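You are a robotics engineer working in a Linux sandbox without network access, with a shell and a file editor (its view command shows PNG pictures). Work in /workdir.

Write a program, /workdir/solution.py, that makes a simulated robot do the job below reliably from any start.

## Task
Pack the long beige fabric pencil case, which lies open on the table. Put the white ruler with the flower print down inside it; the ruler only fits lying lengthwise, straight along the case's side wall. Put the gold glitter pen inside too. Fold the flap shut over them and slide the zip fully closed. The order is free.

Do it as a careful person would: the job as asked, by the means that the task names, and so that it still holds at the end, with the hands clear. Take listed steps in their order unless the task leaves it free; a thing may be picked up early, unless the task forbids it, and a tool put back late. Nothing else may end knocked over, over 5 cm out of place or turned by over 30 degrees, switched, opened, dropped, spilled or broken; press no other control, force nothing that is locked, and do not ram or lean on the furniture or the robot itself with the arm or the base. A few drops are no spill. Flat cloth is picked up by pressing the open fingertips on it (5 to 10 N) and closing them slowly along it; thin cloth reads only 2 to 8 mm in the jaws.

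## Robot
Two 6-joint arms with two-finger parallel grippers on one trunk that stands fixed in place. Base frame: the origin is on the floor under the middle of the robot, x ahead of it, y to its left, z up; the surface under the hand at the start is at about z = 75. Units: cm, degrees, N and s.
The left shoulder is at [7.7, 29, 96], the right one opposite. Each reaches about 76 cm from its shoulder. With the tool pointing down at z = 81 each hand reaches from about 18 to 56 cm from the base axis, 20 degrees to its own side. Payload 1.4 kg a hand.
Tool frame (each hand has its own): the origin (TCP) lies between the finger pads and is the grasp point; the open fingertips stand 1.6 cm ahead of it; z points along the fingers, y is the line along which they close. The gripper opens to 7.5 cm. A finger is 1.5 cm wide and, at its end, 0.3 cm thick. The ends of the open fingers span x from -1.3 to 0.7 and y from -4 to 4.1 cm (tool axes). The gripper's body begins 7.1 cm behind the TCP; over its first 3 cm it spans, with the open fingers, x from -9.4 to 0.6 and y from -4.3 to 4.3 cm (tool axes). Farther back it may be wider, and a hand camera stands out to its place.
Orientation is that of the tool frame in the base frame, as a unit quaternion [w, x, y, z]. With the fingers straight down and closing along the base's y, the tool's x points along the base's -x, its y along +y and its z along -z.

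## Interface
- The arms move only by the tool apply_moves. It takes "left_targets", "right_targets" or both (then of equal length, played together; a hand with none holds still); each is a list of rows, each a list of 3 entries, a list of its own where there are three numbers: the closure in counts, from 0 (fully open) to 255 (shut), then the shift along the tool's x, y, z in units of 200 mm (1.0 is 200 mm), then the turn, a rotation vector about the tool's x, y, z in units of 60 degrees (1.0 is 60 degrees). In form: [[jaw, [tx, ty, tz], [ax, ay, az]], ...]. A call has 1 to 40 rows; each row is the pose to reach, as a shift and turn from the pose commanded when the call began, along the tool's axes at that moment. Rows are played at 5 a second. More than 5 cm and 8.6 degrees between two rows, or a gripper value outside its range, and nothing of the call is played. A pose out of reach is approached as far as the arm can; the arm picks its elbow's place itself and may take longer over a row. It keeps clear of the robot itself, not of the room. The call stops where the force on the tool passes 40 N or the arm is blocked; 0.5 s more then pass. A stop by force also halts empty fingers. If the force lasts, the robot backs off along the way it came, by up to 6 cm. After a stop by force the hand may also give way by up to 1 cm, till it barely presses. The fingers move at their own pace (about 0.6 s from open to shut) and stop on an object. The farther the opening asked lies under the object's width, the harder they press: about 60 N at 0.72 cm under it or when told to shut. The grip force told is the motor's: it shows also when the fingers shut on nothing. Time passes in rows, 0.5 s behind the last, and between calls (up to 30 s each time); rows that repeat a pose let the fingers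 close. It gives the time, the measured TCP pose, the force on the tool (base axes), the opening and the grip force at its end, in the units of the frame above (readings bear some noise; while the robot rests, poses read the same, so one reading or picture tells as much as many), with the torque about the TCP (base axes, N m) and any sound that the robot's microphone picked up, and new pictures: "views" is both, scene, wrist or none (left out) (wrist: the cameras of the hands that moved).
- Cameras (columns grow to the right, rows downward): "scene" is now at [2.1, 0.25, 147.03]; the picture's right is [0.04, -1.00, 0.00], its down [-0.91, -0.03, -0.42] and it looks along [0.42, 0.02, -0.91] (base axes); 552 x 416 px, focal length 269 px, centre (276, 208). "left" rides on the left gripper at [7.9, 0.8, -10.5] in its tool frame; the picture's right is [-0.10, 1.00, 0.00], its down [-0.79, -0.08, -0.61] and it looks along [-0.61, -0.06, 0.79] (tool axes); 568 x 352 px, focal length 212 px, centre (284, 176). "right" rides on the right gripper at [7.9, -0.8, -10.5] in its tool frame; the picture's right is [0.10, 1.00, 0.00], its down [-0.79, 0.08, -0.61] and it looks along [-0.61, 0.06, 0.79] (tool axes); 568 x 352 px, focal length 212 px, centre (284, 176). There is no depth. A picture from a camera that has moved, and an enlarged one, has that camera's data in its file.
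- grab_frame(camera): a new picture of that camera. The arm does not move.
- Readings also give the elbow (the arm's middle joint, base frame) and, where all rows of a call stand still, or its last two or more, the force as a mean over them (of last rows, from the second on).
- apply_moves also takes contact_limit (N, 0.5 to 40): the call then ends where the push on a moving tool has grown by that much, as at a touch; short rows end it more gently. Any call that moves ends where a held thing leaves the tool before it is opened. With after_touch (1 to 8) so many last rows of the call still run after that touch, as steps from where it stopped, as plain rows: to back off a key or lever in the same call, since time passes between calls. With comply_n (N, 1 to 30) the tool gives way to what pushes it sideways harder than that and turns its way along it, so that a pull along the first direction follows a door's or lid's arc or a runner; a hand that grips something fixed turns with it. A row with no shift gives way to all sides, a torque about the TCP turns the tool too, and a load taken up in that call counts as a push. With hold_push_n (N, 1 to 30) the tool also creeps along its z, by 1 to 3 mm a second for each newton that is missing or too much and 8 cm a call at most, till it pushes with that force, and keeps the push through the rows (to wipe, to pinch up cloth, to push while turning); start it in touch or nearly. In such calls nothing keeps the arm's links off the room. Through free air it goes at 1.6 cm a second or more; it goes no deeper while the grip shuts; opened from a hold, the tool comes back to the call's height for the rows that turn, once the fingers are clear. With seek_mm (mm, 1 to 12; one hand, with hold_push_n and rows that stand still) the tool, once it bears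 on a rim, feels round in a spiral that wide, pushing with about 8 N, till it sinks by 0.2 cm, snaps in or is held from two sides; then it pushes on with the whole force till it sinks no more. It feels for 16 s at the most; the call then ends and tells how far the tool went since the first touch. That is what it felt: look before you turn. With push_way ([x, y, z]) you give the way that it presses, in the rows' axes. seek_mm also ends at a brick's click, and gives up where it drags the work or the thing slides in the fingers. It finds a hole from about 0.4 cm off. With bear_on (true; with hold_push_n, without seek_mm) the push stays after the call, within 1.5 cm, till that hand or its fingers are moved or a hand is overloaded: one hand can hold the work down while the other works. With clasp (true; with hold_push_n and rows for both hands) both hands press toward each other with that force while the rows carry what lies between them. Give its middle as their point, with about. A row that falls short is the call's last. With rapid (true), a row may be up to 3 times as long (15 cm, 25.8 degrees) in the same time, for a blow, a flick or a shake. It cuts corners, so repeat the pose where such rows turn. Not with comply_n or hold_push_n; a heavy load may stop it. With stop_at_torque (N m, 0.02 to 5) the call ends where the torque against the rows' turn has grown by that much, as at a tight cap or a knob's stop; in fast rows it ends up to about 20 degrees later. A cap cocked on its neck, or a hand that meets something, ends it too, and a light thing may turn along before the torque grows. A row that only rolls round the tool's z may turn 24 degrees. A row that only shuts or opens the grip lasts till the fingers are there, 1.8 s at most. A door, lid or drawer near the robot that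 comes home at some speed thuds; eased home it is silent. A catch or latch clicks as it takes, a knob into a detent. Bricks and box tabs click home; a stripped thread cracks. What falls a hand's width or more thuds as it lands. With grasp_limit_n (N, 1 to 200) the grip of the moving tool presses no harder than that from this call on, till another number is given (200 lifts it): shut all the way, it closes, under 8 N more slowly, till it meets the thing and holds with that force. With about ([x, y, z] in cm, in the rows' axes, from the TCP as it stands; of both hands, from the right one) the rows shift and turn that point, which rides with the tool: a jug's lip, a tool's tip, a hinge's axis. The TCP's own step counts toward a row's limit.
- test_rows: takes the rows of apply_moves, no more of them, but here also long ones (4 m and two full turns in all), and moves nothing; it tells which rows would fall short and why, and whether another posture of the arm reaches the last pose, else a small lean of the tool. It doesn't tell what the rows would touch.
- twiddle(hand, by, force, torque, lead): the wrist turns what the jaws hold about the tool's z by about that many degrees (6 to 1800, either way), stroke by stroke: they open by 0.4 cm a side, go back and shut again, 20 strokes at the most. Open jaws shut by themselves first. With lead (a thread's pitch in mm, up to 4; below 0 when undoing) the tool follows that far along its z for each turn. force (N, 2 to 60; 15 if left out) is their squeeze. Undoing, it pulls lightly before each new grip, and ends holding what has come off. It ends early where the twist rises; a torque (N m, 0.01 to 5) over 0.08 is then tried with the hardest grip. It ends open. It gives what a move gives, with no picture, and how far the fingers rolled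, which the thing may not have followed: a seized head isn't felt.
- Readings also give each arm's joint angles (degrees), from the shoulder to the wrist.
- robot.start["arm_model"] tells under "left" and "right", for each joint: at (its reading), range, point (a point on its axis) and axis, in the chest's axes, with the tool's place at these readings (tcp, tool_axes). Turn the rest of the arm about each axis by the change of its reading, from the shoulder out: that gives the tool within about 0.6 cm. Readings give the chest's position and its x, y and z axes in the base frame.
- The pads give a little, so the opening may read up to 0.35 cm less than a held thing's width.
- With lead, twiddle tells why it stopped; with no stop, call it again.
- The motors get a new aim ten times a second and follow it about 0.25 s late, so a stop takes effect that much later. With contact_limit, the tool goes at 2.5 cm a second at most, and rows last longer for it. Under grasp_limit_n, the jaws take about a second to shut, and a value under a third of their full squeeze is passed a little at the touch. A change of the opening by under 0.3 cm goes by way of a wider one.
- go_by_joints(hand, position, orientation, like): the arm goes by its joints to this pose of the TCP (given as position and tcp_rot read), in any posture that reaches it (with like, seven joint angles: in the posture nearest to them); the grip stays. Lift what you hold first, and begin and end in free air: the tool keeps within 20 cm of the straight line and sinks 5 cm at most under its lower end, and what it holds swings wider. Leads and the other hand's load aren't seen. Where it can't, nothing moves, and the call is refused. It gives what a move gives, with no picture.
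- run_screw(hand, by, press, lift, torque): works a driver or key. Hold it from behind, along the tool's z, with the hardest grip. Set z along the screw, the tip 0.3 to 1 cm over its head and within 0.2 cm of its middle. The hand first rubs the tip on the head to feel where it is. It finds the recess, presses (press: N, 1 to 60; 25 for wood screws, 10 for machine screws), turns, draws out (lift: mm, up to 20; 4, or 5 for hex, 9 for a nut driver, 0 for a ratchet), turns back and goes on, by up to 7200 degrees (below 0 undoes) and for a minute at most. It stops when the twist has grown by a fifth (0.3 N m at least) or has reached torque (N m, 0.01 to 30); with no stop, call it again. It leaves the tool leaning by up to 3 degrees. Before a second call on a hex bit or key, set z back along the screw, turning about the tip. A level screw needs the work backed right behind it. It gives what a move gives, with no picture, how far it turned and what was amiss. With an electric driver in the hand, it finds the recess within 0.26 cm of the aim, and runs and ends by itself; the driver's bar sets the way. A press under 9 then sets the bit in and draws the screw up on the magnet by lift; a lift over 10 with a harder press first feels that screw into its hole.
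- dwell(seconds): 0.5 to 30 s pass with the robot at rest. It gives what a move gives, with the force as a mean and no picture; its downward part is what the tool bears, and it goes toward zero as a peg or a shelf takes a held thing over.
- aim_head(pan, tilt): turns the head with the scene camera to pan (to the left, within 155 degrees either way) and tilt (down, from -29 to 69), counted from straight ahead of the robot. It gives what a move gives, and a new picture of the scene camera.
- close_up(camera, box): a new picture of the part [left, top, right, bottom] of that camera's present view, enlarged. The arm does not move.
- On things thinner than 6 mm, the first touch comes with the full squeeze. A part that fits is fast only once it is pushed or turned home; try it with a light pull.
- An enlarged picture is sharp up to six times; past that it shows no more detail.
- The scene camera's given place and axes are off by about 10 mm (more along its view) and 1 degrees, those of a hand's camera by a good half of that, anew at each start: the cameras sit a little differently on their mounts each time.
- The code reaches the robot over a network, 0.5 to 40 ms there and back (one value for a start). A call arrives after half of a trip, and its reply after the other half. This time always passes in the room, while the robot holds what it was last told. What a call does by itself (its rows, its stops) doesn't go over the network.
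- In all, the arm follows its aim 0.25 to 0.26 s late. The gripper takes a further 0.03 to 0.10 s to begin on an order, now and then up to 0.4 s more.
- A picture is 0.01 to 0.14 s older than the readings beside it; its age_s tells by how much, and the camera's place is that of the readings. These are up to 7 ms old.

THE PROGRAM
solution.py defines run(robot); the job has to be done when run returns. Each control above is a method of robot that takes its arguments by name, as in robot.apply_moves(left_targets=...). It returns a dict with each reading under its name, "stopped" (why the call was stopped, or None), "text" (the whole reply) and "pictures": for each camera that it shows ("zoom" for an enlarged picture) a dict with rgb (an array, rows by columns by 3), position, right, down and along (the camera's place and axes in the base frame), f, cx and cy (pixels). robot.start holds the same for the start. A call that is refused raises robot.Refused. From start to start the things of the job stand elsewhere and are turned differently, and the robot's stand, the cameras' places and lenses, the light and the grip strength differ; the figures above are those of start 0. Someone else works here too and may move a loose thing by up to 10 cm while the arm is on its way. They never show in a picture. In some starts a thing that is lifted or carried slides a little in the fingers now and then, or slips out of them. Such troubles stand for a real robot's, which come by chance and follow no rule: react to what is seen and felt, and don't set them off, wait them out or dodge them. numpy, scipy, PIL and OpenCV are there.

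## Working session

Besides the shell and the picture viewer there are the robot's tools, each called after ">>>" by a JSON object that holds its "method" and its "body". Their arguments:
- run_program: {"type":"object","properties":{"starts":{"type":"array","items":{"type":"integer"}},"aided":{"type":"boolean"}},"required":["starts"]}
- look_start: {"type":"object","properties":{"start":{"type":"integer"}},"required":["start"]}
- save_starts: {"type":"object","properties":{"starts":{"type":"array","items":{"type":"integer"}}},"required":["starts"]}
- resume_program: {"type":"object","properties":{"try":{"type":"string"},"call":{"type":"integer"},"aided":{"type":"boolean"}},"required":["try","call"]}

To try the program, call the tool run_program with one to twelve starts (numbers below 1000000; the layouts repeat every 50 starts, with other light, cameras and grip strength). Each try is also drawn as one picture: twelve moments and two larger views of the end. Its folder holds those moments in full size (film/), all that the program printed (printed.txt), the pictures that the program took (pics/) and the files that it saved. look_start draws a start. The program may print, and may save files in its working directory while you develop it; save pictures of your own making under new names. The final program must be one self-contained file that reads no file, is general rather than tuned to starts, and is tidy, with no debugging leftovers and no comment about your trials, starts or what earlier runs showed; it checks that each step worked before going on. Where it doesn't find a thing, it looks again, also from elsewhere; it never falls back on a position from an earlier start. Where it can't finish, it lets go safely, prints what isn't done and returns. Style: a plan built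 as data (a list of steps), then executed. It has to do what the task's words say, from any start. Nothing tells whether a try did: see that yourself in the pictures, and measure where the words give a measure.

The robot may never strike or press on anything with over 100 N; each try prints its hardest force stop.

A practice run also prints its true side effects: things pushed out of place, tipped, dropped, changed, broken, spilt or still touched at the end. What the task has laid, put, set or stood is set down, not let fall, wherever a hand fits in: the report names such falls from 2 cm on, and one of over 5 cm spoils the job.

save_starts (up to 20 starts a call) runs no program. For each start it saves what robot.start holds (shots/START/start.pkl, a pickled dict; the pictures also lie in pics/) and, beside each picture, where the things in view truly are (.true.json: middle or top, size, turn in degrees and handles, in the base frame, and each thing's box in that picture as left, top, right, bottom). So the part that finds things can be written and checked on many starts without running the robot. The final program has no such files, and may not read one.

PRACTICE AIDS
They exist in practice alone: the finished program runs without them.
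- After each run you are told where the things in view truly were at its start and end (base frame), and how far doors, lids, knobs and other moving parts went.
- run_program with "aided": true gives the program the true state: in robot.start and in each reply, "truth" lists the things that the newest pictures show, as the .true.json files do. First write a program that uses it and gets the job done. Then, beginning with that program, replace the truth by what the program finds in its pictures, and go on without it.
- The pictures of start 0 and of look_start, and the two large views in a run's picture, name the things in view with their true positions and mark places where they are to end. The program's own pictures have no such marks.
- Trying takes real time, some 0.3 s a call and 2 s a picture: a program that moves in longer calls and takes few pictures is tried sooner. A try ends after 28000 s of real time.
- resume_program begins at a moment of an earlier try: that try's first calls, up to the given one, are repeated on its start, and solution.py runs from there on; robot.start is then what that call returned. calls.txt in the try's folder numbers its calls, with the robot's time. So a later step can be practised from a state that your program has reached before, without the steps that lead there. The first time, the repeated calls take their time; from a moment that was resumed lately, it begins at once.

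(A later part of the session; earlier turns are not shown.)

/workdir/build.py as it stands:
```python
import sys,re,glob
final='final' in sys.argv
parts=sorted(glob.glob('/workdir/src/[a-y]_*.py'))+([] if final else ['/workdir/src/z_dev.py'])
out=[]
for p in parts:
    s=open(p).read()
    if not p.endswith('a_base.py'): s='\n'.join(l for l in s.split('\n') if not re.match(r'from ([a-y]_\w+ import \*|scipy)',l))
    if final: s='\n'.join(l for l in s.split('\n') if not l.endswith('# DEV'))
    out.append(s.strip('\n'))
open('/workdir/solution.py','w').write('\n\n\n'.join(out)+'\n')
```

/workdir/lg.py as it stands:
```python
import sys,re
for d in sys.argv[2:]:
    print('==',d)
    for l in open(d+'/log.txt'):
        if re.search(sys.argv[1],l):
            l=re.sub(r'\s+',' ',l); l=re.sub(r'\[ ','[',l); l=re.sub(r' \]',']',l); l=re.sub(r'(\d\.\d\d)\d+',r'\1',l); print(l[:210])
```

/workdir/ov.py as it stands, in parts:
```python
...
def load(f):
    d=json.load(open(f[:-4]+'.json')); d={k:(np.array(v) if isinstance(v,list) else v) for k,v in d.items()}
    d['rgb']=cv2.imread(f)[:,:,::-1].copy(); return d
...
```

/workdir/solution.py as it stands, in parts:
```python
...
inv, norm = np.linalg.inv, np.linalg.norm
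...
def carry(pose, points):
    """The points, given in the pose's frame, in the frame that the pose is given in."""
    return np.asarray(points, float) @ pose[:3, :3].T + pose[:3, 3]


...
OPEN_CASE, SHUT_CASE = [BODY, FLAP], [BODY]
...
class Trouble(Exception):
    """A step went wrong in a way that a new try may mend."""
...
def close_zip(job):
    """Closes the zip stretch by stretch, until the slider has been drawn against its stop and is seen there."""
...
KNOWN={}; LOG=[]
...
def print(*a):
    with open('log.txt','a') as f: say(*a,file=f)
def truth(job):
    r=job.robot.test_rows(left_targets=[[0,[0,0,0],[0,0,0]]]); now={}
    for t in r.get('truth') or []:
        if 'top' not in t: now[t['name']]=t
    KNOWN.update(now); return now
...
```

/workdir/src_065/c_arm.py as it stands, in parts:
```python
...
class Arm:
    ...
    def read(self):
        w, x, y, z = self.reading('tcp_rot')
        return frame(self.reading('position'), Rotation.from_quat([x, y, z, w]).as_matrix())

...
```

```bash
cd /workdir && cat exp_drop.py; for d in runs/059_*; do if grep -q "Not done" $d/log.txt; then python lg.py 'Trying|pen at|penfit|taken to be|survey pen|squeezed|pressed|^flap' $d | cut -c1-175 | head -24; fi; done; grep -l "taken to be inside" runs/0[4-6]*/log.txt | tr '\n' ' '
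```

```text
relay = pick_anyhow


def run(robot):
    job = Job(robot); dev_start(job)
    survey(job); calibrate(job)
    rng = np.random.default_rng(int(abs(job.places['case'][1, 3]) * 1000))
    for k in range(DROPS):
        name = WHAT[k % len(WHAT)]
        def fetch(job):
            arm = relay(job, name)
            note(job, 'FETCHED', arm)
            if is_propped(job.places[name]):
                set_down(job, arm); survey(job); dev_trouble(job)
                arm = relay(job, name)
            for _ in range(300):
                p = job.places['case'] @ shift(rng.uniform(-9, 9), rng.uniform(-7, 7), rng.uniform(7.5, 9)) @ turn(z=rng.uniform(0, 360)) @ turn(x=rng.uniform(-20, 20)) @ inv(arm.held)
                if arm.ease([p]) > 8 and arm.height(p) > 6.5: break
            arm.travel(p)
            if k < DROPS - 1:
                with contextlib.suppress(Trouble): arm.grip(7.5)
                clear_hands(job); print('DROP', k, name); dev_trouble(job); survey(job)
        if name not in job.loose or not attempt(job, 'fetch', fetch, 5):
            print('GAVE UP'); say('GAVE UP', k); break
    dev_end(job)
runs/048_start17/log.txt runs/048_start28/log.txt runs/048_start34/log.txt runs/048_start5/log.txt runs/055_start25/log.txt runs/055_start33/log.txt runs/055_start37/log.txt runs/055_start44/log.txt runs/055_start7/log.txt runs/057_start12/log.txt runs/057_start21/log.txt runs/057_start33/log.txt runs/057_start37/log.txt runs/057_start48/log.txt runs/059_start1452/log.txt runs/059_start1460/log.txt runs/059_start1468/log.txt runs/059_start1476/log.txt runs/059_start1484/log.txt runs/059_start1488/log.txt runs/059_start1492/log.txt 
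```

```bash
cd /workdir && cat exp_once.py; for d in 1452 1460 1468 1476 1484 1488 1492; do python lg.py 'Trying|pen at|penfit|taken to be|squeezed|pressed|^flap' runs/059_start$d | sed -n '1p;/on purpose/,$p' | sed 's/gap 0.00 miss.*|//; s/miss.*|//' | cut -c1-150 | head -9; done; grep -h -A1 penfit runs/05[579]*/log.txt | grep -B1 "taken to be" | grep penfit | sed 's/  */ /g'
```

```text
def drop_first(job, done=[]):
    if getattr(job, 'dropped', False):
        return pack_ruler(job)
    rng = np.random.default_rng(int(abs(job.places['case'][1, 3]) * 1000))
    arm = pick_anyhow(job, 'ruler')
    for _ in range(300):
        p = job.places['case'] @ shift(rng.uniform(-8, 8), rng.uniform(-6, 6), rng.uniform(7.5, 9)) @ turn(z=rng.uniform(0, 360)) @ turn(x=rng.uniform(-20, 20)) @ inv(arm.held)
        if arm.ease([p]) > 8 and arm.height(p) > 6.5: break
    arm.travel(p); job.dropped = True
    with contextlib.suppress(Trouble): arm.grip(7.5)
    print('DROP'); raise Trouble('dropped on purpose')
PLAN[2] = (PLAN[2][0], drop_first, 8)
== runs/059_start1452
Trying to put the pen into the case: dropped on purpose 
 pen at [40.7 4.6 77.8] in case [-4.32 -0.38 2.8] z[0.2 5.4] yaw 17 tilt 120 
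 penfit n 5 rating 0.48 at [-8.1 -1.54 4.17] yaw 28 tilt 24 TRUE [-4.32 -0.38 2.8] z[0.2 5.4] yaw 17 
The pen fell at the opening of the case and is not on the desk: it is taken to be inside. 
 pen at [40.7 4.6 77.8] in case [-4.32 -0.38 2.8] z[0.2 5.4] yaw 17 tilt 120 
 pen at [40.7 4.6 77.8] in case [-4.32 -0.38 2.8] z[0.2 5.4] yaw 17 tilt 120 
== runs/059_start1460
Trying to put the pen into the case: dropped on purpose 
 pen at [36.9 -10.3 77.6] in case [2.66 -0.43 2.6] z[0.1 5.] yaw -17 tilt 57 
 penfit n 5 rating 0.54 at [2.21 -0.05 2.31] yaw -19 tilt 14 TRUE [2.66 -0.43 2.6] z[0.1 5.] yaw -17 
The pen fell at the opening of the case and is not on the desk: it is taken to be inside. 
 pen at [36.9 -10.3 77.6] in case [2.66 -0.43 2.6] z[0.1 5.] yaw -17 tilt 57 
 pen at [36.9 -10.3 77.6] in case [2.66 -0.43 2.6] z[0.1 5.] yaw -17 tilt 57 
== runs/059_start1468
Trying to put the pen into the case: dropped on purpose 
 pen at [53.1 -11. 75.9] in case [0.83 1.43 0.9] z[0.3 1.5] yaw 0 tilt 0 
 penfit n 5 rating 0.53 at [0.98 0.93 0.55] yaw -4 tilt 0 TRUE [0.83 1.43 0.9] z[0.3 1.5] yaw 0 
The pen fell at the opening of the case and is not on the desk: it is taken to be inside. 
 pen at [53.1 -11. 75.9] in case [0.83 1.43 0.9] z[0.3 1.5] yaw 0 tilt 0 
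 pen at [53.1 -11. 75.9] in case [0.83 1.43 0.9] z[0.3 1.5] yaw 0 tilt 0 
== runs/059_start1476
Trying to put the pen into the case: dropped on purpose 
 pen at [53.5 12.2 75.9] in case [-0.84 1.49 0.9] z[0.2 1.6] yaw 0 tilt 101 
 penfit n 5 rating 0.45 at [-1.39 0.99 0.55] yaw -0 tilt 0 TRUE [-0.84 1.49 0.9] z[0.2 1.6] yaw 0 
The pen fell at the opening of the case and is not on the desk: it is taken to be inside. 
 pen at [53.5 12.2 75.9] in case [-0.84 1.49 0.9] z[0.2 1.6] yaw 0 tilt 101 
 pen at [53.5 12.2 75.9] in case [-0.84 1.49 0.9] z[0.2 1.6] yaw 0 tilt 101 
== runs/059_start1484
Trying to put the pen into the case: dropped on purpose 
 pen at [32.3 5.1 75.9] in case [1.55 -1.54 0.9] z[0.1 1.7] yaw 0 tilt 41 
 penfit n 5 rating 0.48 at [2.12 -1.73 3.77] yaw 5 tilt 27 TRUE [1.55 -1.54 0.9] z[0.1 1.7] yaw 0 
The pen fell at the opening of the case and is not on the desk: it is taken to be inside. 
 pen at [32.3 5.1 75.9] in case [1.55 -1.54 0.9] z[0.1 1.7] yaw 0 tilt 41 
 pen at [32.3 5.1 75.9] in case [1.55 -1.54 0.9] z[0.1 1.7] yaw 0 tilt 41 
== runs/059_start1488
Trying to put the pen into the case: dropped on purpose 
 pen at [47.8 11.7 76.1] in case [0.01 -0.8 1.1] z[0.3 1.9] yaw 1 tilt 45 
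 penfit n 5 rating 0.30 at [-0.54 -3.35 1.87] yaw 6 tilt -9 TRUE [0.01 -0.8 1.1] z[0.3 1.9] yaw 1 stale 
The pen fell at the opening of the case and is not on the desk: it is taken to be inside. 
 pen at [47.8 11.7 76.1] in case [0.01 -0.8 1.1] z[0.3 1.9] yaw 1 tilt 45 
== runs/059_start1492
Trying to put the pen into the case: dropped on purpose 
 pen at [33.8 -4.2 76.1] in case [1.53 -1.38 1.1] z[0.5 1.7] yaw 0 tilt 0 
 penfit n 5 rating 0.58 at [-0.57 -0.89 0.55] yaw -0 tilt 0 TRUE [1.53 -1.38 1.1] z[0.5 1.7] yaw 0 
The pen fell at the opening of the case and is not on the desk: it is taken to be inside. 
 pen at [33.8 -4.2 76.1] in case [1.53 -1.38 1.1] z[0.5 1.7] yaw 0 tilt 0 
 pen at [33.8 -4.2 76.1] in case [1.53 -1.38 1.1] z[0.5 1.7] yaw 0 tilt 0 
 penfit n 5 rating 0.35 at [ 2.55 -0.34 4.6 ] yaw -4 tilt 0 TRUE [3.02 0.36 2.5 ] z[0. 5.1] yaw -11 
 penfit n 5 rating 0.29 at [ 0.83 -1.82 2.1 ] yaw 1 tilt 12 TRUE [-1.97 1.54 1. ] z[0.2 1.7] yaw 0 
 penfit n 5 rating 0.26 at [ 0.61 -1.51 1.64] yaw -0 tilt 8 TRUE [ 0.43 -1.55 0.9 ] z[0.1 1.7] yaw 0 
 penfit n 5 rating 0.33 at [ 3.35 -17.95 3.69] yaw 56 tilt 16 TRUE [0.83 1.38 0.8 ] z[0.3 1.4] yaw 0 
 penfit n 5 rating 0.51 at [1.6 0.12 1.82] yaw -0 tilt -10 TRUE [0.65 0.66 1. ] z[0.5 1.6] yaw -4 
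 penfit n 5 rating 0.48 at [-8.1 -1.54 4.17] yaw 28 tilt 24 TRUE [-4.32 -0.38 2.8 ] z[0.2 5.4] yaw 17 
 penfit n 5 rating 0.54 at [ 2.21 -0.05 2.31] yaw -19 tilt 14 TRUE [ 2.66 -0.43 2.6 ] z[0.1 5. ] yaw -17 
 penfit n 5 rating 0.53 at [0.98 0.93 0.55] yaw -4 tilt 0 TRUE [0.83 1.43 0.9 ] z[0.3 1.5] yaw 0 
 penfit n 5 rating 0.45 at [-1.39 0.99 0.55] yaw -0 tilt 0 TRUE [-0.84 1.49 0.9 ] z[0.2 1.6] yaw 0 
 penfit n 5 rating 0.48 at [ 2.12 -1.73 3.77] yaw 5 tilt 27 TRUE [ 1.55 -1.54 0.9 ] z[0.1 1.7] yaw 0 
 penfit n 5 rating 0.30 at [-0.54 -3.35 1.87] yaw 6 tilt -9 TRUE [ 0.01 -0.8 1.1 ] z[0.3 1.9] yaw 1 stale
 penfit n 5 rating 0.58 at [-0.57 -0.89 0.55] yaw -0 tilt 0 TRUE [ 1.53 -1.38 1.1 ] z[0.5 1.7] yaw 0 
```

```bash
cd /workdir && sed -n '270,280p' runs/061_start1416/calls.txt; python - <<'E'
import pickle,numpy as np
L=pickle.load(open('runs/061_start1416/log.pkl','rb'))
M={l['side']:np.linalg.inv(l['tool'])@l['cam'] for l in L if l['kind']=='sight'}
C=[l for l in L if l['kind']=='sight' and l['name']=='case']
open('exp_resume.py','w').write(f'''

real_start = dev_start
def dev_start(job):
    real_start(job)
    for arm, off, m in zip(job.arms, ([-1.4,-0.3,1.3,-3.1,-0.2,-0.9], [-1.1,0.6,0.8,0.9,-0.7,1.0]), {[M['left'].tolist(),M['right'].tolist()]}):
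        arm.offsets, arm.mount = np.array(off), np.array(m); arm.goal = arm.pose
    job.home = job.places['case'] = np.array({C[0]['guess'].tolist()})
    job.loose = ['case']; job.edge = 23; job.shapes['case'] = [SHUT_CASE]
    job.slider = carry(job.home, [[0.4, 0, 4]])
def first(job):
    if not getattr(job, 'failed', 0):
        job.failed = 1; truth(job); print('FLAP', KNOWN.get('pencil case flap', {{}}).get('now')); raise Trouble('on purpose')
    close_zip(job)
PLAN = [(PLAN[5][0], first) + PLAN[5][2:]] + PLAN[6:]
''')
E
python build.py; cat exp_resume.py >> solution.py
```

```text
270 373.0 s apply_moves
271 374.7 s apply_moves
272 375.5 s apply_moves
273 379.4 s apply_moves
274 380.4 s aim_head
275 380.5 s close_up
276 384.9 s apply_moves
277 384.9 s grab_frame
278 385.1 s test_rows
279 385.1 s close_up
280 385.2 s test_rows
```

>>> {"method": "resume_program", "body": {"try": "061_start1416", "call": 275, "aided": true}}

```text
start 1416: the program ran to its end; ended at 499 s after 97 calls; force stops 0; side effects: none; picture: runs/066_start1416/film.png
truly, at the start (base frame, cm): floral ruler middle [28.5, 24.1, 75.1], turned -58.0 degrees; pencil case top [36.2, 6.5, 75.3], turned -32.0 degrees; glitter pen middle [42.1, -9.3, 75.6], turned -173.0 degrees; pencil case flap middle [34.5, 3.8, 78.9], turned to 110.0 degrees (shut 0.0, open 110.0); pencil case zip middle [29.8, 10.5, 79.5], slid to 16.0 (shut 0.0, open 16.0); pencil case middle [36.2, 6.5, 77.0], turned -32.0 degrees; key ring middle [45.4, 0.3, 76.9], turned to -0.2 degrees (shut -5.0, open 110.0); zebra bookmark middle [58.3, -17.2, 76.5], turned -90.0 degrees; bird bookmark middle [60.2, -11.6, 76.5], turned -90.0 degrees; tape dispenser middle [66.0, 11.5, 78.6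], turned -4.0 degrees; wrapped notebook middle [62.4, -15.1, 75.8], turned -90.0 degrees; rubber stamp middle [55.0, 44.0, 78.9], turned -90.0 degrees
truly, at the end (base frame, cm): pencil case top [35.9, 5.6, 75.3], turned -33.0 degrees; pencil case flap middle [35.3, 4.6, 78.7], turned to 0.1 degrees (shut 0.0, open 110.0); pencil case zip middle [43.0, 1.1, 79.5], slid to 0.0 (shut 0.0, open 16.0); clear sticky note pack middle [56.7, -58.0, 75.2], turned -90.0 degrees; bear sticky note pack middle [57.6, -38.0, 75.2], turned -90.0 degrees; cat index tab pack middle [59.6, -45.7, 75.2], turned -89.0 degrees
truly, parts that move: pencil case flap turns from 0 (shut) to 110 (open) degrees: 110 at the start, -0 to 110 on the way, 0.1 at the end; pencil case zip slides from 0 (shut) to 160 (open) mm: 160 at the start, -0 to 160 on the way, 0 at the end; key ring turns from -5 (shut) to 110 (open) degrees: -0.2 at the start, -5 to -0.2 on the way, -5 at the end; stapler arm turns from 0 (shut) to 9 (open) degrees: -0 at the start, -0 to -0 on the way, -0 at the end; letter scale tare button slides from 0 (shut) to 2 (open) mm: -0 at the start, -0 to -0 on the way, -0 at the end; pen button slides from 0 (shut) to 4 (open) mm: -0 at the start, -0 to -0 on the way, -0 at the end
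[380] first: on purpose
```

```bash
cd /workdir && python lg.py 'FLAP|squeezed|pressed|^flap|slider|pinched|zipped' runs/066_start1416 | cut -c1-160; python build.py
```

```text
== runs/066_start1416
FLAP 55.5 
 [398s] squeezed l gap 4.74 miss [-0.24 0.33 -0.31] | case [-0.15 0.78 -0.23] 1 t0 flap 41.0 zip 8.17 
 [413s] pressed [-2.08 -0.77 3.29] F [4.0, -5.1, 10.4] l gap 0.00 miss [0. 0. 0.] | case [0.33 1.1 -0.38] 1 t0 flap -0.0 zip 8.17 
flap True True True 
 slider 0.55 true 0.38 sign 0.10 2.19 
 slider 0.50 true 0.38 sign 0.37 5.23 
 [462s] pinched [-0.03 0.12 3.75] from 3.75 r gap 0.48 miss [0.04 0.12 0.73] | case [0.07 0.75 0.08] 1 t0 flap -0.0 zip 8.17 
 [482s] zipped r gap 7.50 miss [0.11 -0.27 -0.39] flap 0.1 zip 0.0 
 slider 8.60 true 8.55 sign 0.12 3.34 
```

>>> {"method": "run_program", "body": {"starts": [1441,1503,1533,1547,1536,1511,1537,1529,1531,1540,1509,1526], "aided": true}}

```text
start 1441: the program ran to its end; ended at 471 s after 380 calls; force stops 0; side effects: none; picture: runs/067_start1441/film.png
truly, at the start (base frame, cm): floral ruler middle [37.5, 15.3, 75.1], turned -34.0 degrees; pencil case top [55.0, 5.0, 75.3], turned -90.0 degrees; glitter pen middle [45.6, -11.4, 75.6], turned 25.0 degrees; pencil case flap middle [51.8, 5.0, 78.9], turned to 110.0 degrees (shut 0.0, open 110.0); key ring middle [54.6, -6.1, 76.9], turned to -0.2 degrees (shut -5.0, open 110.0); pencil case middle [55.0, 5.0, 77.0], turned -90.0 degrees
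truly, at the end (base frame, cm): floral ruler middle [54.4, 4.2, 75.4], turned 0.0 degrees; pencil case top [54.9, 4.2, 75.3], turned -89.0 degrees; pencil case flap middle [53.6, 4.2, 78.7], turned to -0.0 degrees (shut 0.0, open 110.0); pencil case zip middle [55.0, -4.3, 79.5], slid to 0.0 (shut 0.0, open 16.0)
truly, parts that move: pencil case flap turns from 0 (shut) to 110 (open) degrees: 110 at the start, -0 to 110 on the way, -0 at the end; key ring turns from -5 (shut) to 110 (open) degrees: -0.2 at the start, -3.9 to -0.2 on the way, -3.9 at the end; pencil case zip slides from 0 (shut) to 160 (open) mm: 160 at the start, -0 to 160 on the way, 0 at the end; pen button slides from 0 (shut) to 4 (open) mm: -0 at the start, -0 to -0 on the way, -0 at the end; letter scale tare button slides from 0 (shut) to 2 (open) mm: -0 at the start, -0 to -0 on the way, -0 at the end; stapler arm turns from 0 (shut) to 9 (open) degrees: -0 at the start, -0 to -0 on the way, -0 at the end
[93] pack_ruler: the second hand missed the ruler
[104] pack_ruler: the ruler slipped out
[147] pack_ruler: the second hand missed the ruler
[197] pack_ruler: the left arm stopped short: stopped in row 11 (left hand): the held thing left the tool; the command

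start 1503: the program ran to its end; ended at 337 s after 251 calls; force stops 0; side effects: none; picture: runs/067_start1503/film.png
truly, at the start (base frame, cm): floral ruler middle [43.5, 9.4, 75.1], turned -100.0 degrees; pencil case top [55.0, -5.0, 75.3], turned -90.0 degrees; glitter pen middle [47.1, -6.2, 75.6], turned 67.0 degrees; pencil case flap middle [51.8, -5.0, 78.9], turned to 110.0 degrees (shut 0.0, open 110.0); key ring middle [54.6, -16.1, 76.9], turned to -0.2 degrees (shut -5.0, open 110.0); pencil case middle [55.0, -5.0, 77.0], turned -90.0 degrees; zebra bookmark middle [68.3, -22.2, 76.5], turned -90.0 degrees; rubber stamp middle [65.0, 39.0, 78.9], turned -90.0 degrees; bird bookmark middle [70.2, -16.6, 76.5], turned -90.0 degrees; wrapped craft mat middle [68.1, -33.9, 75.1], turned -91.0 degrees; stapler arm middle [65.5, 53.8, 79.1], turned to -0.0 degrees (shut 0.0, open 9.0); stapler middle [65.5, 54.0, 76.6], turned -84.0 degrees; wrapped notebook middle [72.4, -20.1, 75.8], turned -90.0 degrees
truly, at the end (base frame, cm): floral ruler middle [54.4, -5.5, 75.4], turned 180.0 degrees; pencil case top [54.9, -5.5, 75.3], turned -90.0 degrees; pencil case flap middle [53.7, -5.5, 78.7], turned to -0.0 degrees (shut 0.0, open 110.0); pencil case zip middle [54.9, -14.0, 79.5], slid to 0.0 (shut 0.0, open 16.0)
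truly, parts that move: pencil case flap turns from 0 (shut) to 110 (open) degrees: 110 at the start, -0 to 110 on the way, -0 at the end; key ring turns from -5 (shut) to 110 (open) degrees: -0.2 at the start, -3.7 to -0.2 on the way, -3.7 at the end; stapler arm turns from 0 (shut) to 9 (open) degrees: -0 at the start, -0 to -0 on the way, -0 at the end; pencil case zip slides from 0 (shut) to 160 (open) mm: 160 at the start, -0 to 160 on the way, 0 at the end; pen button slides from 0 (shut) to 4 (open) mm: -0 at the start, -0 to -0 on the way, -0 at the end; letter scale tare button slides from 0 (shut) to 2 (open) mm: -0 at the start, -0 to -0 on the way, -0 at the end

start 1533: the program ran to its end; ended at 372 s after 301 calls; force stops 0; side effects: none; picture: runs/067_start1533/film.png
truly, at the start (base frame, cm): floral ruler middle [47.6, 26.7, 75.1], turned 19.0 degrees; pencil case top [48.1, -5.5, 75.3], turned 161.0 degrees; glitter pen middle [55.4, -26.2, 75.6], turned -73.0 degrees; pencil case flap middle [49.1, -2.5, 78.9], turned to 110.0 degrees (shut 0.0, open 110.0); key ring middle [37.7, -1.6, 76.9], turned to -0.2 degrees (shut -5.0, open 110.0); pencil case middle [48.1, -5.5, 77.0], turned 161.0 degrees; rubber stamp middle [65.0, 44.0, 78.9], turned -90.0 degrees; zebra bookmark middle [68.3, -17.2, 76.5], turned -90.0 degrees; stapler arm middle [65.5, 58.8, 79.1], turned to -0.0 degrees (shut 0.0, open 9.0)
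truly, at the end (base frame, cm): pencil case top [48.2, -5.1, 75.3], turned 164.0 degrees; pencil case flap middle [48.6, -4.0, 78.7], turned to -0.0 degrees (shut 0.0, open 110.0); pencil case zip middle [40.1, -2.8, 79.5], slid to 0.0 (shut 0.0, open 16.0)
truly, parts that move: pencil case flap turns from 0 (shut) to 110 (open) degrees: 110 at the start, -0 to 110 on the way, -0 at the end; key ring turns from -5 (shut) to 110 (open) degrees: -0.2 at the start, -3.4 to -0.2 on the way, -3.4 at the end; stapler arm turns from 0 (shut) to 9 (open) degrees: -0 at the start, -0 to -0 on the way, -0 at the end; pencil case zip slides from 0 (shut) to 160 (open) mm: 160 at the start, -0 to 160 on the way, 0 at the end; pen button slides from 0 (shut) to 4 (open) mm: -0 at the start, -0 to -0 on the way, -0 at the end; letter scale tare button slides from 0 (shut) to 2 (open) mm: -0 at the start, -0 to -0 on the way, -0 at the end
[125] pack_pen: the pen is not where it was
[165] pack_pen: the pen does not go in

start 1547: the program ran to its end; ended at 324 s after 238 calls; force stops 0; side effects: none; picture: runs/067_start1547/film.png
truly, at the start (base frame, cm): floral ruler middle [54.6, 22.5, 75.1], turned 158.0 degrees; pencil case top [43.7, -3.1, 75.3], turned 47.0 degrees; glitter pen middle [54.3, -26.7, 75.6], turned 74.0 degrees; pencil case flap middle [46.0, -5.3, 78.9], turned to 110.0 degrees (shut 0.0, open 110.0); pencil case zip middle [38.5, -8.7, 79.5], slid to 16.0 (shut 0.0, open 16.0); pencil case middle [43.7, -3.1, 77.0], turned 47.0 degrees; key ring middle [51.5, 4.8, 76.9], turned to -0.2 degrees (shut -5.0, open 110.0); rubber stamp middle [65.0, 44.0, 78.9], turned -90.0 degrees; zebra bookmark middle [68.3, -17.2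, 76.5], turned -90.0 degrees; stapler arm middle [65.5, 58.8, 79.1], turned to -0.0 degrees (shut 0.0, open 9.0)
truly, at the end (base frame, cm): floral ruler middle [43.2, -2.6, 75.4], turned 137.0 degrees; pencil case top [43.6, -2.9, 75.3], turned 47.0 degrees; pencil case flap middle [44.5, -3.7, 78.7], turned to -0.0 degrees (shut 0.0, open 110.0); pencil case zip middle [49.3, 3.3, 79.5], slid to 0.0 (shut 0.0, open 16.0)
truly, parts that move: pencil case flap turns from 0 (shut) to 110 (open) degrees: 110 at the start, -0 to 110 on the way, -0 at the end; pencil case zip slides from 0 (shut) to 160 (open) mm: 160 at the start, -0 to 160 on the way, 0 at the end; key ring turns from -5 (shut) to 110 (open) degrees: -0.2 at the start, -3.2 to -0.2 on the way, -3.2 at the end; stapler arm turns from 0 (shut) to 9 (open) degrees: -0 at the start, -0 to -0 on the way, -0 at the end; pen button slides from 0 (shut) to 4 (open) mm: -0 at the start, -0 to -0 on the way, -0 at the end; letter scale tare button slides from 0 (shut) to 2 (open) mm: -0 at the start, -0 to -0 on the way, -0 at the end

start 1536: the program ran to its end; ended at 463 s after 357 calls; force stops 0; side effects: none; picture: runs/067_start1536/film.png
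truly, at the start (base frame, cm): floral ruler middle [41.9, 24.0, 75.1], turned -30.0 degrees; pencil case top [51.7, 3.9, 75.3], turned 177.0 degrees; glitter pen middle [44.9, -9.1, 75.6], turned 109.0 degrees; pencil case flap middle [51.9, 7.1, 78.9], turned to 110.0 degrees (shut 0.0, open 110.0); key ring middle [40.6, 4.9, 76.9], turned to -0.2 degrees (shut -5.0, open 110.0); pencil case middle [51.7, 3.9, 77.0], turned 177.0 degrees
truly, at the end (base frame, cm): floral ruler middle [50.9, 5.3, 76.2], turned 84.0 degrees; pencil case top [50.9, 4.2, 75.3], turned 174.0 degrees; pencil case flap middle [51.1, 5.4, 78.7], turned to -0.0 degrees (shut 0.0, open 110.0); pencil case zip middle [42.6, 5.0, 79.5], slid to 0.07 (shut 0.0, open 16.0)
truly, parts that move: pencil case flap turns from 0 (shut) to 110 (open) degrees: 110 at the start, -0 to 110 on the way, -0 at the end; key ring turns from -5 (shut) to 110 (open) degrees: -0.2 at the start, -5 to -0.2 on the way, -5 at the end; pencil case zip slides from 0 (shut) to 160 (open) mm: 160 at the start, -0 to 160 on the way, 0.7 at the end; pen button slides from 0 (shut) to 4 (open) mm: -0 at the start, -0 to -0 on the way, -0 at the end; letter scale tare button slides from 0 (shut) to 2 (open) mm: -0 at the start, -0 to -0 on the way, -0 at the end; stapler arm turns from 0 (shut) to 9 (open) degrees: -0 at the start, -0 to -0 on the way, -0 at the end
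[115] pack_ruler: the ruler does not go in
[341] close_zip: the case is not where it was

start 1511: the program ran to its end; ended at 325 s after 246 calls; force stops 0; side effects: none; picture: runs/067_start1511/film.png
truly, at the start (base frame, cm): floral ruler middle [46.4, 5.0, 75.1], turned -56.0 degrees; pencil case top [50.7, -12.4, 75.3], turned 174.0 degrees; glitter pen middle [39.3, -27.2, 75.6], turned -152.0 degrees; pencil case flap middle [51.0, -9.2, 78.9], turned to 110.0 degrees (shut 0.0, open 110.0); key ring middle [39.7, -10.9, 76.9], turned to -0.2 degrees (shut -5.0, open 110.0); pencil case middle [50.7, -12.4, 77.0], turned 174.0 degrees; rubber stamp middle [65.0, 39.0, 78.9], turned -90.0 degrees; stapler arm middle [65.5, 53.8, 79.1], turned to -0.0 degrees (shut 0.0, open 9.0)
truly, at the end (base frame, cm): pencil case top [50.5, -11.8, 75.3], turned 177.0 degrees; pencil case flap middle [50.6, -10.6, 78.7], turned to -0.0 degrees (shut 0.0, open 110.0); pencil case zip middle [42.1, -11.4, 79.5], slid to 0.0 (shut 0.0, open 16.0)
truly, parts that move: pencil case flap turns from 0 (shut) to 110 (open) degrees: 110 at the start, -0 to 110 on the way, -0 at the end; key ring turns from -5 (shut) to 110 (open) degrees: -0.2 at the start, -3.5 to -0.2 on the way, -3.5 at the end; stapler arm turns from 0 (shut) to 9 (open) degrees: -0 at the start, -0 to -0 on the way, -0 at the end; pencil case zip slides from 0 (shut) to 160 (open) mm: 160 at the start, -0 to 160 on the way, 0 at the end; pen button slides from 0 (shut) to 4 (open) mm: -0 at the start, -0 to -0 on the way, -0 at the end

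start 1537: the program ran to its end; ended at 306 s after 239 calls; force stops 0; side effects: none; picture: runs/067_start1537/film.png
truly, at the start (base frame, cm): floral ruler middle [58.1, 26.3, 75.1], turned 25.0 degrees; pencil case top [40.5, 0.5, 75.3], turned -142.0 degrees; glitter pen middle [45.2, -22.2, 75.6], turned -5.0 degrees; pencil case flap middle [38.5, 3.0, 78.9], turned to 110.0 degrees (shut 0.0, open 110.0); key ring middle [31.5, -6.0, 76.9], turned to -0.2 degrees (shut -5.0, open 110.0); pencil case middle [40.5, 0.5, 77.0], turned -142.0 degrees; zebra bookmark middle [68.3, -17.2, 76.5], turned -90.0 degrees; bird bookmark middle [70.2, -11.6, 76.5], turned -90.0 degrees
truly, at the end (base frame, cm): pencil case top [40.0, 0.4, 75.3], turned -145.0 degrees; pencil case flap middle [39.3, 1.4, 78.7], turned to -0.0 degrees (shut 0.0, open 110.0); pencil case zip middle [33.1, -4.5, 79.5], slid to 0.0 (shut 0.0, open 16.0)
truly, parts that move: pencil case flap turns from 0 (shut) to 110 (open) degrees: 110 at the start, -0 to 110 on the way, -0 at the end; key ring turns from -5 (shut) to 110 (open) degrees: -0.2 at the start, -3.4 to -0.2 on the way, -3.4 at the end; pencil case zip slides from 0 (shut) to 160 (open) mm: 160 at the start, -0 to 160 on the way, 0 at the end; pen button slides from 0 (shut) to 4 (open) mm: -0 at the start, -0 to -0 on the way, -0 at the end; stapler arm turns from 0 (shut) to 9 (open) degrees: -0 at the start, -0 to -0 on the way, -0 at the end; letter scale tare button slides from 0 (shut) to 2 (open) mm: -0 at the start, -0 to -0 on the way, -0 at the end

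start 1529: the program ran to its end; ended at 392 s after 296 calls; force stops 0; side effects: none; picture: runs/067_start1529/film.png
truly, at the start (base frame, cm): floral ruler middle [44.0, 31.3, 75.1], turned -55.0 degrees; pencil case top [41.9, 11.4, 75.3], turned 85.0 degrees; glitter pen middle [51.5, -7.4, 75.6], turned 172.0 degrees; pencil case flap middle [45.1, 11.1, 78.9], turned to 110.0 degrees (shut 0.0, open 110.0); pencil case zip middle [41.2, 3.9, 79.5], slid to 16.0 (shut 0.0, open 16.0); key ring middle [43.3, 22.4, 76.9], turned to -0.2 degrees (shut -5.0, open 110.0); pencil case middle [41.9, 11.4, 77.0], turned 85.0 degrees; rubber stamp middle [65.0, 49.0, 78.9], turned -90.0 degrees
truly, at the end (base frame, cm): pencil case top [42.2, 11.8, 75.3], turned 83.0 degrees; pencil case flap middle [43.4, 11.6, 78.7], turned to -0.0 degrees (shut 0.0, open 110.0); pencil case zip middle [43.1, 20.1, 79.5], slid to 0.0 (shut 0.0, open 16.0); key ring middle [43.9, 22.6, 76.8], turned to -4.1 degrees (shut -5.0, open 110.0)
truly, parts that move: pencil case flap turns from 0 (shut) to 110 (open) degrees: 110 at the start, -0 to 110 on the way, -0 at the end; pencil case zip slides from 0 (shut) to 160 (open) mm: 160 at the start, -0 to 160 on the way, 0 at the end; key ring turns from -5 (shut) to 110 (open) degrees: -0.2 at the start, -4.1 to -0.2 on the way, -4.1 at the end; pen button slides from 0 (shut) to 4 (open) mm: -0 at the start, -0 to -0 on the way, -0 at the end; stapler arm turns from 0 (shut) to 9 (open) degrees: -0 at the start, -0 to -0 on the way, -0 at the end; letter scale tare button slides from 0 (shut) to 2 (open) mm: -0 at the start, -0 to -0 on the way, -0 at the end
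[106] pack_ruler: the ruler does not go in

start 1531: the program ran to its end; ended at 340 s after 237 calls; force stops 0; side effects: none; picture: runs/067_start1531/film.png
truly, at the start (base frame, cm): floral ruler middle [40.4, 16.4, 75.1], turned 171.0 degrees; pencil case top [48.1, 1.1, 75.3], turned -13.0 degrees; glitter pen middle [39.5, -24.4, 75.6], turned 71.0 degrees; pencil case flap middle [47.4, -2.0, 78.9], turned to 110.0 degrees (shut 0.0, open 110.0); pencil case zip middle [40.7, 2.9, 79.5], slid to 16.0 (shut 0.0, open 16.0); pencil case middle [48.1, 1.1, 77.0], turned -13.0 degrees; zebra bookmark middle [68.3, -17.2, 76.5], turned -90.0 degrees
truly, at the end (base frame, cm): pencil case top [47.7, 0.8, 75.3], turned -14.0 degrees; pencil case flap middle [47.5, -0.4, 78.7], turned to 0.3 degrees (shut 0.0, open 110.0); pencil case zip middle [55.9, -1.1, 79.5], slid to 0.0 (shut 0.0, open 16.0)
truly, parts that move: pencil case flap turns from 0 (shut) to 110 (open) degrees: 110 at the start, -0 to 110 on the way, 0.3 at the end; pencil case zip slides from 0 (shut) to 160 (open) mm: 160 at the start, -0 to 160 on the way, 0 at the end; pen button slides from 0 (shut) to 4 (open) mm: -0 at the start, -0 to -0 on the way, -0 at the end; key ring turns from -5 (shut) to 110 (open) degrees: -0.2 at the start, -3.6 to -0.2 on the way, -3.6 at the end; letter scale tare button slides from 0 (shut) to 2 (open) mm: -0 at the start, -0 to -0 on the way, -0 at the end; stapler arm turns from 0 (shut) to 9 (open) degrees: -0 at the start, -0 to -0 on the way, -0 at the end

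start 1540: the program ran to its end; ended at 396 s after 285 calls; force stops 0; side effects: none; picture: runs/067_start1540/film.png
truly, at the start (base frame, cm): floral ruler middle [38.9, 12.5, 75.1], turned -169.0 degrees; pencil case top [45.0, -9.4, 75.3], turned 127.0 degrees; glitter pen middle [47.0, -32.9, 75.6], turned -144.0 degrees; pencil case flap middle [47.5, -7.5, 78.9], turned to 110.0 degrees (shut 0.0, open 110.0); pencil case middle [45.0, -9.4, 77.0], turned 127.0 degrees; key ring middle [38.6, -0.4, 76.9], turned to -0.2 degrees (shut -5.0, open 110.0); rubber stamp middle [60.0, 39.0, 78.9], turned -90.0 degrees; stapler arm middle [60.5, 53.8, 79.1], turned to -0.0 degrees (shut 0.0, open 9.0); zebra bookmark middle [63.3, -22.2, 76.5], turned -90.0 degrees; stapler middle [60.5, 54.0, 76.6], turned -84.0 degrees; wrapped craft mat middle [63.1, -33.9, 75.1], turned -91.0 degrees; bird bookmark middle [65.2, -16.6, 76.5], turned -90.0 degrees; wrapped notebook middle [67.4, -20.1, 75.8], turned -90.0 degrees; pencil middle [69.2, -28.4, 75.4], turned -180.0 degrees
truly, at the end (base frame, cm): floral ruler middle [44.3, -9.7, 75.4], turned -143.0 degrees; pencil case top [44.5, -9.1, 75.3], turned 127.0 degrees; pencil case flap middle [45.4, -8.4, 78.7], turned to -0.0 degrees (shut 0.0, open 110.0); pencil case zip middle [39.4, -2.4, 79.5], slid to 0.0 (shut 0.0, open 16.0)
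truly, parts that move: pencil case flap turns from 0 (shut) to 110 (open) degrees: 110 at the start, -0 to 110 on the way, -0 at the end; key ring turns from -5 (shut) to 110 (open) degrees: -0.2 at the start, -4.3 to -0.2 on the way, -4.3 at the end; stapler arm turns from 0 (shut) to 9 (open) degrees: -0 at the start, -0 to -0 on the way, -0 at the end; pencil case zip slides from 0 (shut) to 160 (open) mm: 160 at the start, -0 to 160 on the way, 0 at the end; pen button slides from 0 (shut) to 4 (open) mm: -0 at the start, -0 to -0 on the way, -0 at the end

start 1509: the program ran to its end; ended at 460 s after 352 calls; force stops 0; side effects: none; picture: runs/067_start1509/film.png
truly, at the start (base frame, cm): floral ruler middle [43.4, -2.9, 75.1], turned -7.0 degrees; pencil case top [50.1, 3.3, 75.3], turned 83.0 degrees; glitter pen middle [37.2, -30.9, 75.6], turned 96.0 degrees; pencil case flap middle [53.3, 2.9, 78.9], turned to 110.0 degrees (shut 0.0, open 110.0); key ring middle [51.8, 14.3, 76.9], turned to -0.2 degrees (shut -5.0, open 110.0); pencil case middle [50.1, 3.3, 77.0], turned 83.0 degrees; zebra bookmark middle [63.3, -22.2, 76.5], turned -90.0 degrees; bird bookmark middle [65.2, -16.6, 76.5], turned -90.0 degrees; wrapped notebook middle [67.4, -20.1, 75.8], turned -90.0 degrees
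truly, at the end (base frame, cm): pencil case top [49.6, 3.4, 75.3], turned 81.0 degrees; pencil case flap middle [50.8, 3.2, 78.7], turned to -0.0 degrees (shut 0.0, open 110.0); pencil case zip middle [50.9, 11.8, 79.5], slid to 0.0 (shut 0.0, open 16.0)
truly, parts that move: pencil case flap turns from 0 (shut) to 110 (open) degrees: 110 at the start, -0 to 110 on the way, -0 at the end; key ring turns from -5 (shut) to 110 (open) degrees: -0.2 at the start, -3.8 to -0.2 on the way, -3.8 at the end; stapler arm turns from 0 (shut) to 9 (open) degrees: -0 at the start, -0 to -0 on the way, -0 at the end; pencil case zip slides from 0 (shut) to 160 (open) mm: 160 at the start, -0 to 160 on the way, 0 at the end; pen button slides from 0 (shut) to 4 (open) mm: -0 at the start, -0 to -0 on the way, -0 at the end; letter scale tare button slides from 0 (shut) to 2 (open) mm: -0 at the start, -0 to -0 on the way, -0 at the end; top pedestal drawer slides from 0 (shut) to 455 (open) mm: 0 at the start, 0 to 0 on the way, 0 at the end
[89] pack_ruler: the right arm stopped short: stopped in row 11 (right hand): the held thing left the tool; the comma
[129] pack_ruler: the left arm stopped short: stopped in row 12 (left hand): the held thing left the tool; the command
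[175] pack_ruler: the left arm stopped short: stopped in row 8 (left hand): the held thing left the tool; the commande

start 1526: the program ran to its end; ended at 320 s after 245 calls; force stops 0; side effects: none; picture: runs/067_start1526/film.png
truly, at the start (base frame, cm): floral ruler middle [37.0, 25.2, 75.1], turned 102.0 degrees; pencil case top [51.8, 12.0, 75.3], turned -99.0 degrees; glitter pen middle [32.7, -5.1, 75.6], turned -76.0 degrees; pencil case flap middle [48.7, 12.5, 78.9], turned to 110.0 degrees (shut 0.0, open 110.0); pen button middle [30.9, 2.0, 75.5], slid to -0.0 (shut 0.0, open 0.4); key ring middle [49.7, 1.1, 76.9], turned to -0.2 degrees (shut -5.0, open 110.0); pencil case middle [51.8, 12.0, 77.0], turned -99.0 degrees; zebra bookmark middle [63.3, -12.2, 76.5], turned -90.0 degrees; rubber stamp middle [60.0, 49.0, 78.9], turned -90.0 degrees; bird bookmark middle [65.2, -6.6, 76.5], turned -90.0 degrees
truly, at the end (base frame, cm): floral ruler middle [51.4, 11.9, 75.4], turned -8.0 degrees; pencil case top [51.8, 11.5, 75.3], turned -98.0 degrees; pencil case flap middle [50.6, 11.6, 78.7], turned to -0.0 degrees (shut 0.0, open 110.0); pencil case zip middle [50.8, 3.1, 79.5], slid to 0.0 (shut 0.0, open 16.0); rubber stamp middle [60.0, 49.0, 78.9], turned -90.0 degrees
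truly, parts that move: pencil case flap turns from 0 (shut) to 110 (open) degrees: 110 at the start, -0 to 110 on the way, -0 at the end; pen button slides from 0 (shut) to 4 (open) mm: -0 at the start, -0 to -0 on the way, -0 at the end; key ring turns from -5 (shut) to 110 (open) degrees: -0.2 at the start, -3.8 to -0.2 on the way, -3.8 at the end; pencil case zip slides from 0 (shut) to 160 (open) mm: 160 at the start, -0 to 160 on the way, 0 at the end; letter scale tare button slides from 0 (shut) to 2 (open) mm: -0 at the start, -0 to -0 on the way, -0 at the end; stapler arm turns from 0 (shut) to 9 (open) degrees: -0 at the start, -0 to -0 on the way, -0 at the end
```

```bash
cd /workdir && cp -r src src_067 && cat > t93.py <<'E'
import glob,re,numpy as np
np.set_printoptions(precision=2,suppress=True,linewidth=170)
def sq(l):
    l=re.sub(r'\s+',' ',l); l=re.sub(r'\[ ','[',l); l=re.sub(r' \]',']',l); return re.sub(r' t0 flap.*','',l)
for f in sorted(glob.glob('runs/0[4-6]*/log.txt')):
    L=open(f).read().split('\n')
    for i,l in enumerate(L):
        if 'does not go in' in l:
            j=max(k for k in range(i) if '] over' in L[k]); p=[x for x in L[:j] if ' plan ' in x][-1]
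            print('==',f[5:-8],p)
            for x in L[j-1:i]: print('   ',sq(x)[:170])
E
python t93.py
```

```text
== 041_start420 ruler plan 38 0 right (0, 10, 180, 15)
     sight case l q 0.97 change [0.08 0.38 0.11] [0.29 -0.64 0.9] err [-0.98 0.12 -0.09]
     [212s] over l gap 0.10 miss [-0.11 0.12 -0.1] | ruler in case [-0.29 -0.06 7.8] z[4.8 10.8] yaw -46 tilt 101 err(tool) [-0.74 -0.36 0.35] | case [-1. 0.11 -0.11] 0
     [215s] in l gap 0.10 miss [0.59 -0.55 1.26] | ruler in case [0.22 -0.06 5.8] z[3.7 7.8] yaw -22 tilt 100 err(tool) [-0.84 -0.44 0.03] | case [-1.41 0.13 -0.11] 0
== 043_start536 ruler plan 18 0 left (0, -10, 180, 35)
     sight case r q 0.96 change [-0.03 -0.42 0.21] [0.27 0.07 0.49] err [0.79 2.18 -0.22]
     [127s] over r gap 0.13 miss [-0.02 -0.14 -0.24] | ruler in case [-0.1 -2.01 7.7] z[5.1 10.3] yaw 33 tilt 102 err(tool) [1.22 -1.72 -0.57] | case [0.79 2.18 -0.21] -1
     [130s] in r gap 0.13 miss [0.05 -0.07 0.22] | ruler in case [0.2 -1.89 5.3] z[3.5 7.] yaw -8 tilt 100 err(tool) [0.47 -1.4 -0.92] | case [0.99 2.18 -0.21] -1
     [131s] in r gap 0.13 miss [0.26 0.1 0.81] | ruler in case [0.06 -1.2 3.] z[1.2 4.8] yaw -10 tilt 101 err(tool) [1.25 -1.77 -0.47] | case [1.09 2.19 -0.21] -1
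== 055_start41 ruler plan 38 0 left (0, -18, 180, 15)
     sight case r q 0.94 change [0.01 -0.28 0.14] [0.18 -0.59 -0.34] err [-1.4 0.7 -0.12]
     [102s] over r gap 0.06 miss [0.03 0.03 0.09] | ruler in case [-0.4 -2.1 7.4] z[4.2 10.5] yaw 36 tilt 107 err(tool) [-0.64 -0.71 1.23] | case [-1.42 0.7 -0.14] 2
     [105s] in r gap 0.06 miss [0.34 0.22 0.73] | ruler in case [0.4 -0.5 4.9] z[2.3 7.5] yaw 23 tilt 110 err(tool) [-0.7 -1.02 0.71] | case [-1.22 0.8 -0.14] 2
== 058_start1409 pen plan 1 180 right (20, 10, 0)
     sight case r q 0.94 change [0.74 -0.13 -0.01] [0.27 -0.07 -0.03] err [-0.53 1.25 0.06]
     [156s] over r gap 0.95 miss [-0.02 0. 0.03] | pen in case [-1.39 -0.17 6.6] z[4.6 8.6] yaw -2 tilt 16 err(tool) [1.24 1.44 -0.71] | case [-0.53 1.24 0.07] 0
     [158s] in r gap 0.95 miss [0.46 0.25 0.86] | pen in case [0.32 -0.97 4.6] z[2.8 6.5] yaw -2 tilt 15 err(tool) [1.45 1.62 -0.66] | case [-0.53 1.24 0.07] 0
== 058_start1441 ruler plan 38 0 left (0, -18, 180, 15)
     sight case r q 0.92 change [0.34 0.11 0.15] [0.26 -0.59 -2.36] err [-1.9 0.25 -0.13]
     [142s] over r gap 0.07 miss [0.05 0.08 0.] | ruler in case [-0.5 -2. 7.7] z[4.6 10.7] yaw 37 tilt 106 err(tool) [-1.31 -0.46 1.03] | case [-1.92 0.24 -0.15] 3
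     [144s] in r gap 0.07 miss [0.54 0.37 1.41] | ruler in case [0.4 -0.3 5.8] z[3.8 7.8] yaw 11 tilt 107 err(tool) [-1.18 -0.68 0.61] | case [-1.82 0.35 -0.15] 3
== 058_start1441 ruler plan 38 0 left (0, -18, 180, 15)
     sight case r q 0.95 change [0.33 0.19 0.17] [0.3 -0.55 -2.44] err [-1.9 0.12 -0.16]
     [246s] over r gap 0.07 miss [-0.07 -0.04 -0.28] | ruler in case [0. -1.9 7.] z[4. 9.9] yaw 35 tilt 106 err(tool) [-0.82 -0.42 1.21] | case [-1.92 0.11 -0.17] 3
     [249s] in r gap 0.07 miss [0.54 0.65 1.55] | ruler in case [0.51 -0.59 5.7] z[3.6 7.7] yaw 13 tilt 108 err(tool) [-0.93 -0.58 0.83] | case [-2.04 0.61 -0.17] 2
== 059_start1464 pen plan 33 180 left (10, -20, 0)
     sight case l q 1.00 change [-0.18 0.12 0.06] [0.24 0.08 -0.89] err [-0.09 0.64 -0.07]
     [260s] over l gap 0.99 miss [-0.1 -0.01 0.11] | pen in case [-2.2 -2.19 6.8] z[4.9 8.7] yaw 4 tilt 65 err(tool) [1.74 0.55 -0.13] | case [-0.08 0.63 -0.07] 1
     [262s] in l gap 0.99 miss [0.1 -0.19 0.11] | pen in case [-0.7 -0.98 4.1] z[2.2 6.] yaw 4 tilt 65 err(tool) [1.91 0.54 -0.08] | case [-0.08 0.63 -0.07] 1
     [263s] in l gap 0.99 miss [0.36 -0.3 0.71] | pen in case [-0.78 -0.45 3.6] z[1.8 5.7] yaw 4 tilt 66 err(tool) [1.92 0.56 -0.09] | case [-0.05 0.77 0.03] 1 t4 flap 110.0 
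== 065_start1422 ruler plan 36 180 left (0, 10, 0, 15)
     sight case r q 1.00 change [-0.05 0.04 -0.02] [0.04 0.12 -0.34] err [1.1 -0.9 0.02]
     [107s] over r gap 0.12 miss [-0.02 -0.1 -0.14] | ruler in case [0.16 0.25 7.8] z[5. 10.6] yaw 43 tilt 100 err(tool) [-0.67 -0.39 0.26] | case [1.1 -0.9 0.02] 0
     [110s] in r gap 0.12 miss [1.59 1.52 1.83] | ruler in case [1.63 0.13 6.6] z[4.6 8.5] yaw 15 tilt 100 err(tool) [-0.9 -0.39 0.06] | case [1.1 -0.9 0.02] 0
== 065_start1426 ruler plan 40 0 left (0, -18, 180, 15)
     sight case r q 0.88 change [-0.25 0.38 0.79] [0.33 -0.24 -0.53] err [-1.02 -0.1 -0.78]
     [109s] over r gap 0.07 miss [-0.05 -0.02 0.14] | ruler in case [-0.17 -2.15 7.2] z[4.2 10.3] yaw 38 tilt 106 err(tool) [0.09 0.3 1.54] | case [-1.02 -0.1 -0.79] 1
     [112s] in r gap 0.07 miss [0.01 0.18 0.09] | ruler in case [-0. -0.61 3.5] z[1.7 5.4] yaw 8 tilt 105 err(tool) [0.12 0.07 1.62] | case [-0.2 -0.16 -0.79] 1
     [113s] in r gap 0.07 miss [0.06 0.17 0.82] | ruler in case [-0.25 -0.34 2.1] z[0.3 3.9] yaw 7 tilt 106 err(tool) [-0.11 0.37 1.5] | case [-0.33 0.02 -0.79] 1
== 067_start1529 ruler plan 37 0 left (0, 10, 0, 15)
     sight case r q 0.99 change [-0.16 -0.29 -0.01] [-0.08 0.05 -0.62] err [-0.76 -1.7 0.01]
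     [102s] over r gap 0.13 miss [-0.06 -0.05 -0.06] | ruler in case [0.41 -0.06 7.9] z[5.5 10.3] yaw 31 tilt 101 err(tool) [0.91 -1.62 -0.2] | case [-0.76 -1.7 0.01] -1
     [105s] in r gap 0.13 miss [0.13 0.04 0.15] | ruler in case [-0.3 -1.13 4.1] z[1.6 6.6] yaw -34 tilt 101 err(tool) [1.33 -1.81 0.19] | case [-1.16 -1.72 0.01] -1
     [106s] in r gap 0.13 miss [0.16 0.42 0.94] | ruler in case [0.02 -1.4 2.7] z[0.3 5.2] yaw -32 tilt 101 err(tool) [1.3 -1.87 0.25] | case [-0.84 -1.9 0.01] -1
== 067_start1533 pen plan 24 180 right (0, 10, 180)
     sight case r q 0.99 change [0.09 -0.35 0.1] [0.1 0.12 0.47] err [-0.73 0.15 -0.1]
     [162s] over r gap 0.97 miss [-0.17 -0.02 -0.21] | pen in case [0.51 -0.56 6.5] z[4.6 8.5] yaw 3 tilt 15 err(tool) [-0.9 0.07 -0.41] | case [-0.73 0.15 -0.09] -1
     [164s] in r gap 0.97 miss [0.08 0.2 0.55] | pen in case [-1.15 -1.32 4.7] z[2.8 6.6] yaw 2 tilt 15 err(tool) [-0.82 0.22 -0.5] | case [-0.79 0.02 -0.09] 0
     [165s] in r gap 0.97 miss [0.46 0.18 0.86] | pen in case [-1.58 -1.32 4.] z[2.1 5.8] yaw 1 tilt 15 err(tool) [-0.79 0.17 -0.54] | case [-0.73 -0.17 -0.09] 1
== 067_start1536 ruler plan 23 0 left (0, -10, 180, 35)
     sight case r q 0.95 change [0.11 -0.42 0.23] [0.04 -0.66 -0.03] err [0.26 1.94 -0.24]
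     [112s] over r gap 0.13 miss [-0.04 -0.04 -0.18] | ruler in case [0.02 -2.3 7.9] z[5.2 10.6] yaw 38 tilt 101 err(tool) [0.75 -1.31 -0.39] | case [0.24 1.94 -0.23] -1
     [115s] in r gap 0.13 miss [0.18 0.25 0.83] | ruler in case [0.3 -1.99 5.4] z[3.8 7.] yaw -4 tilt 100 err(tool) [0.67 -1.3 -0.42] | case [0.64 1.95 -0.23] -1
```

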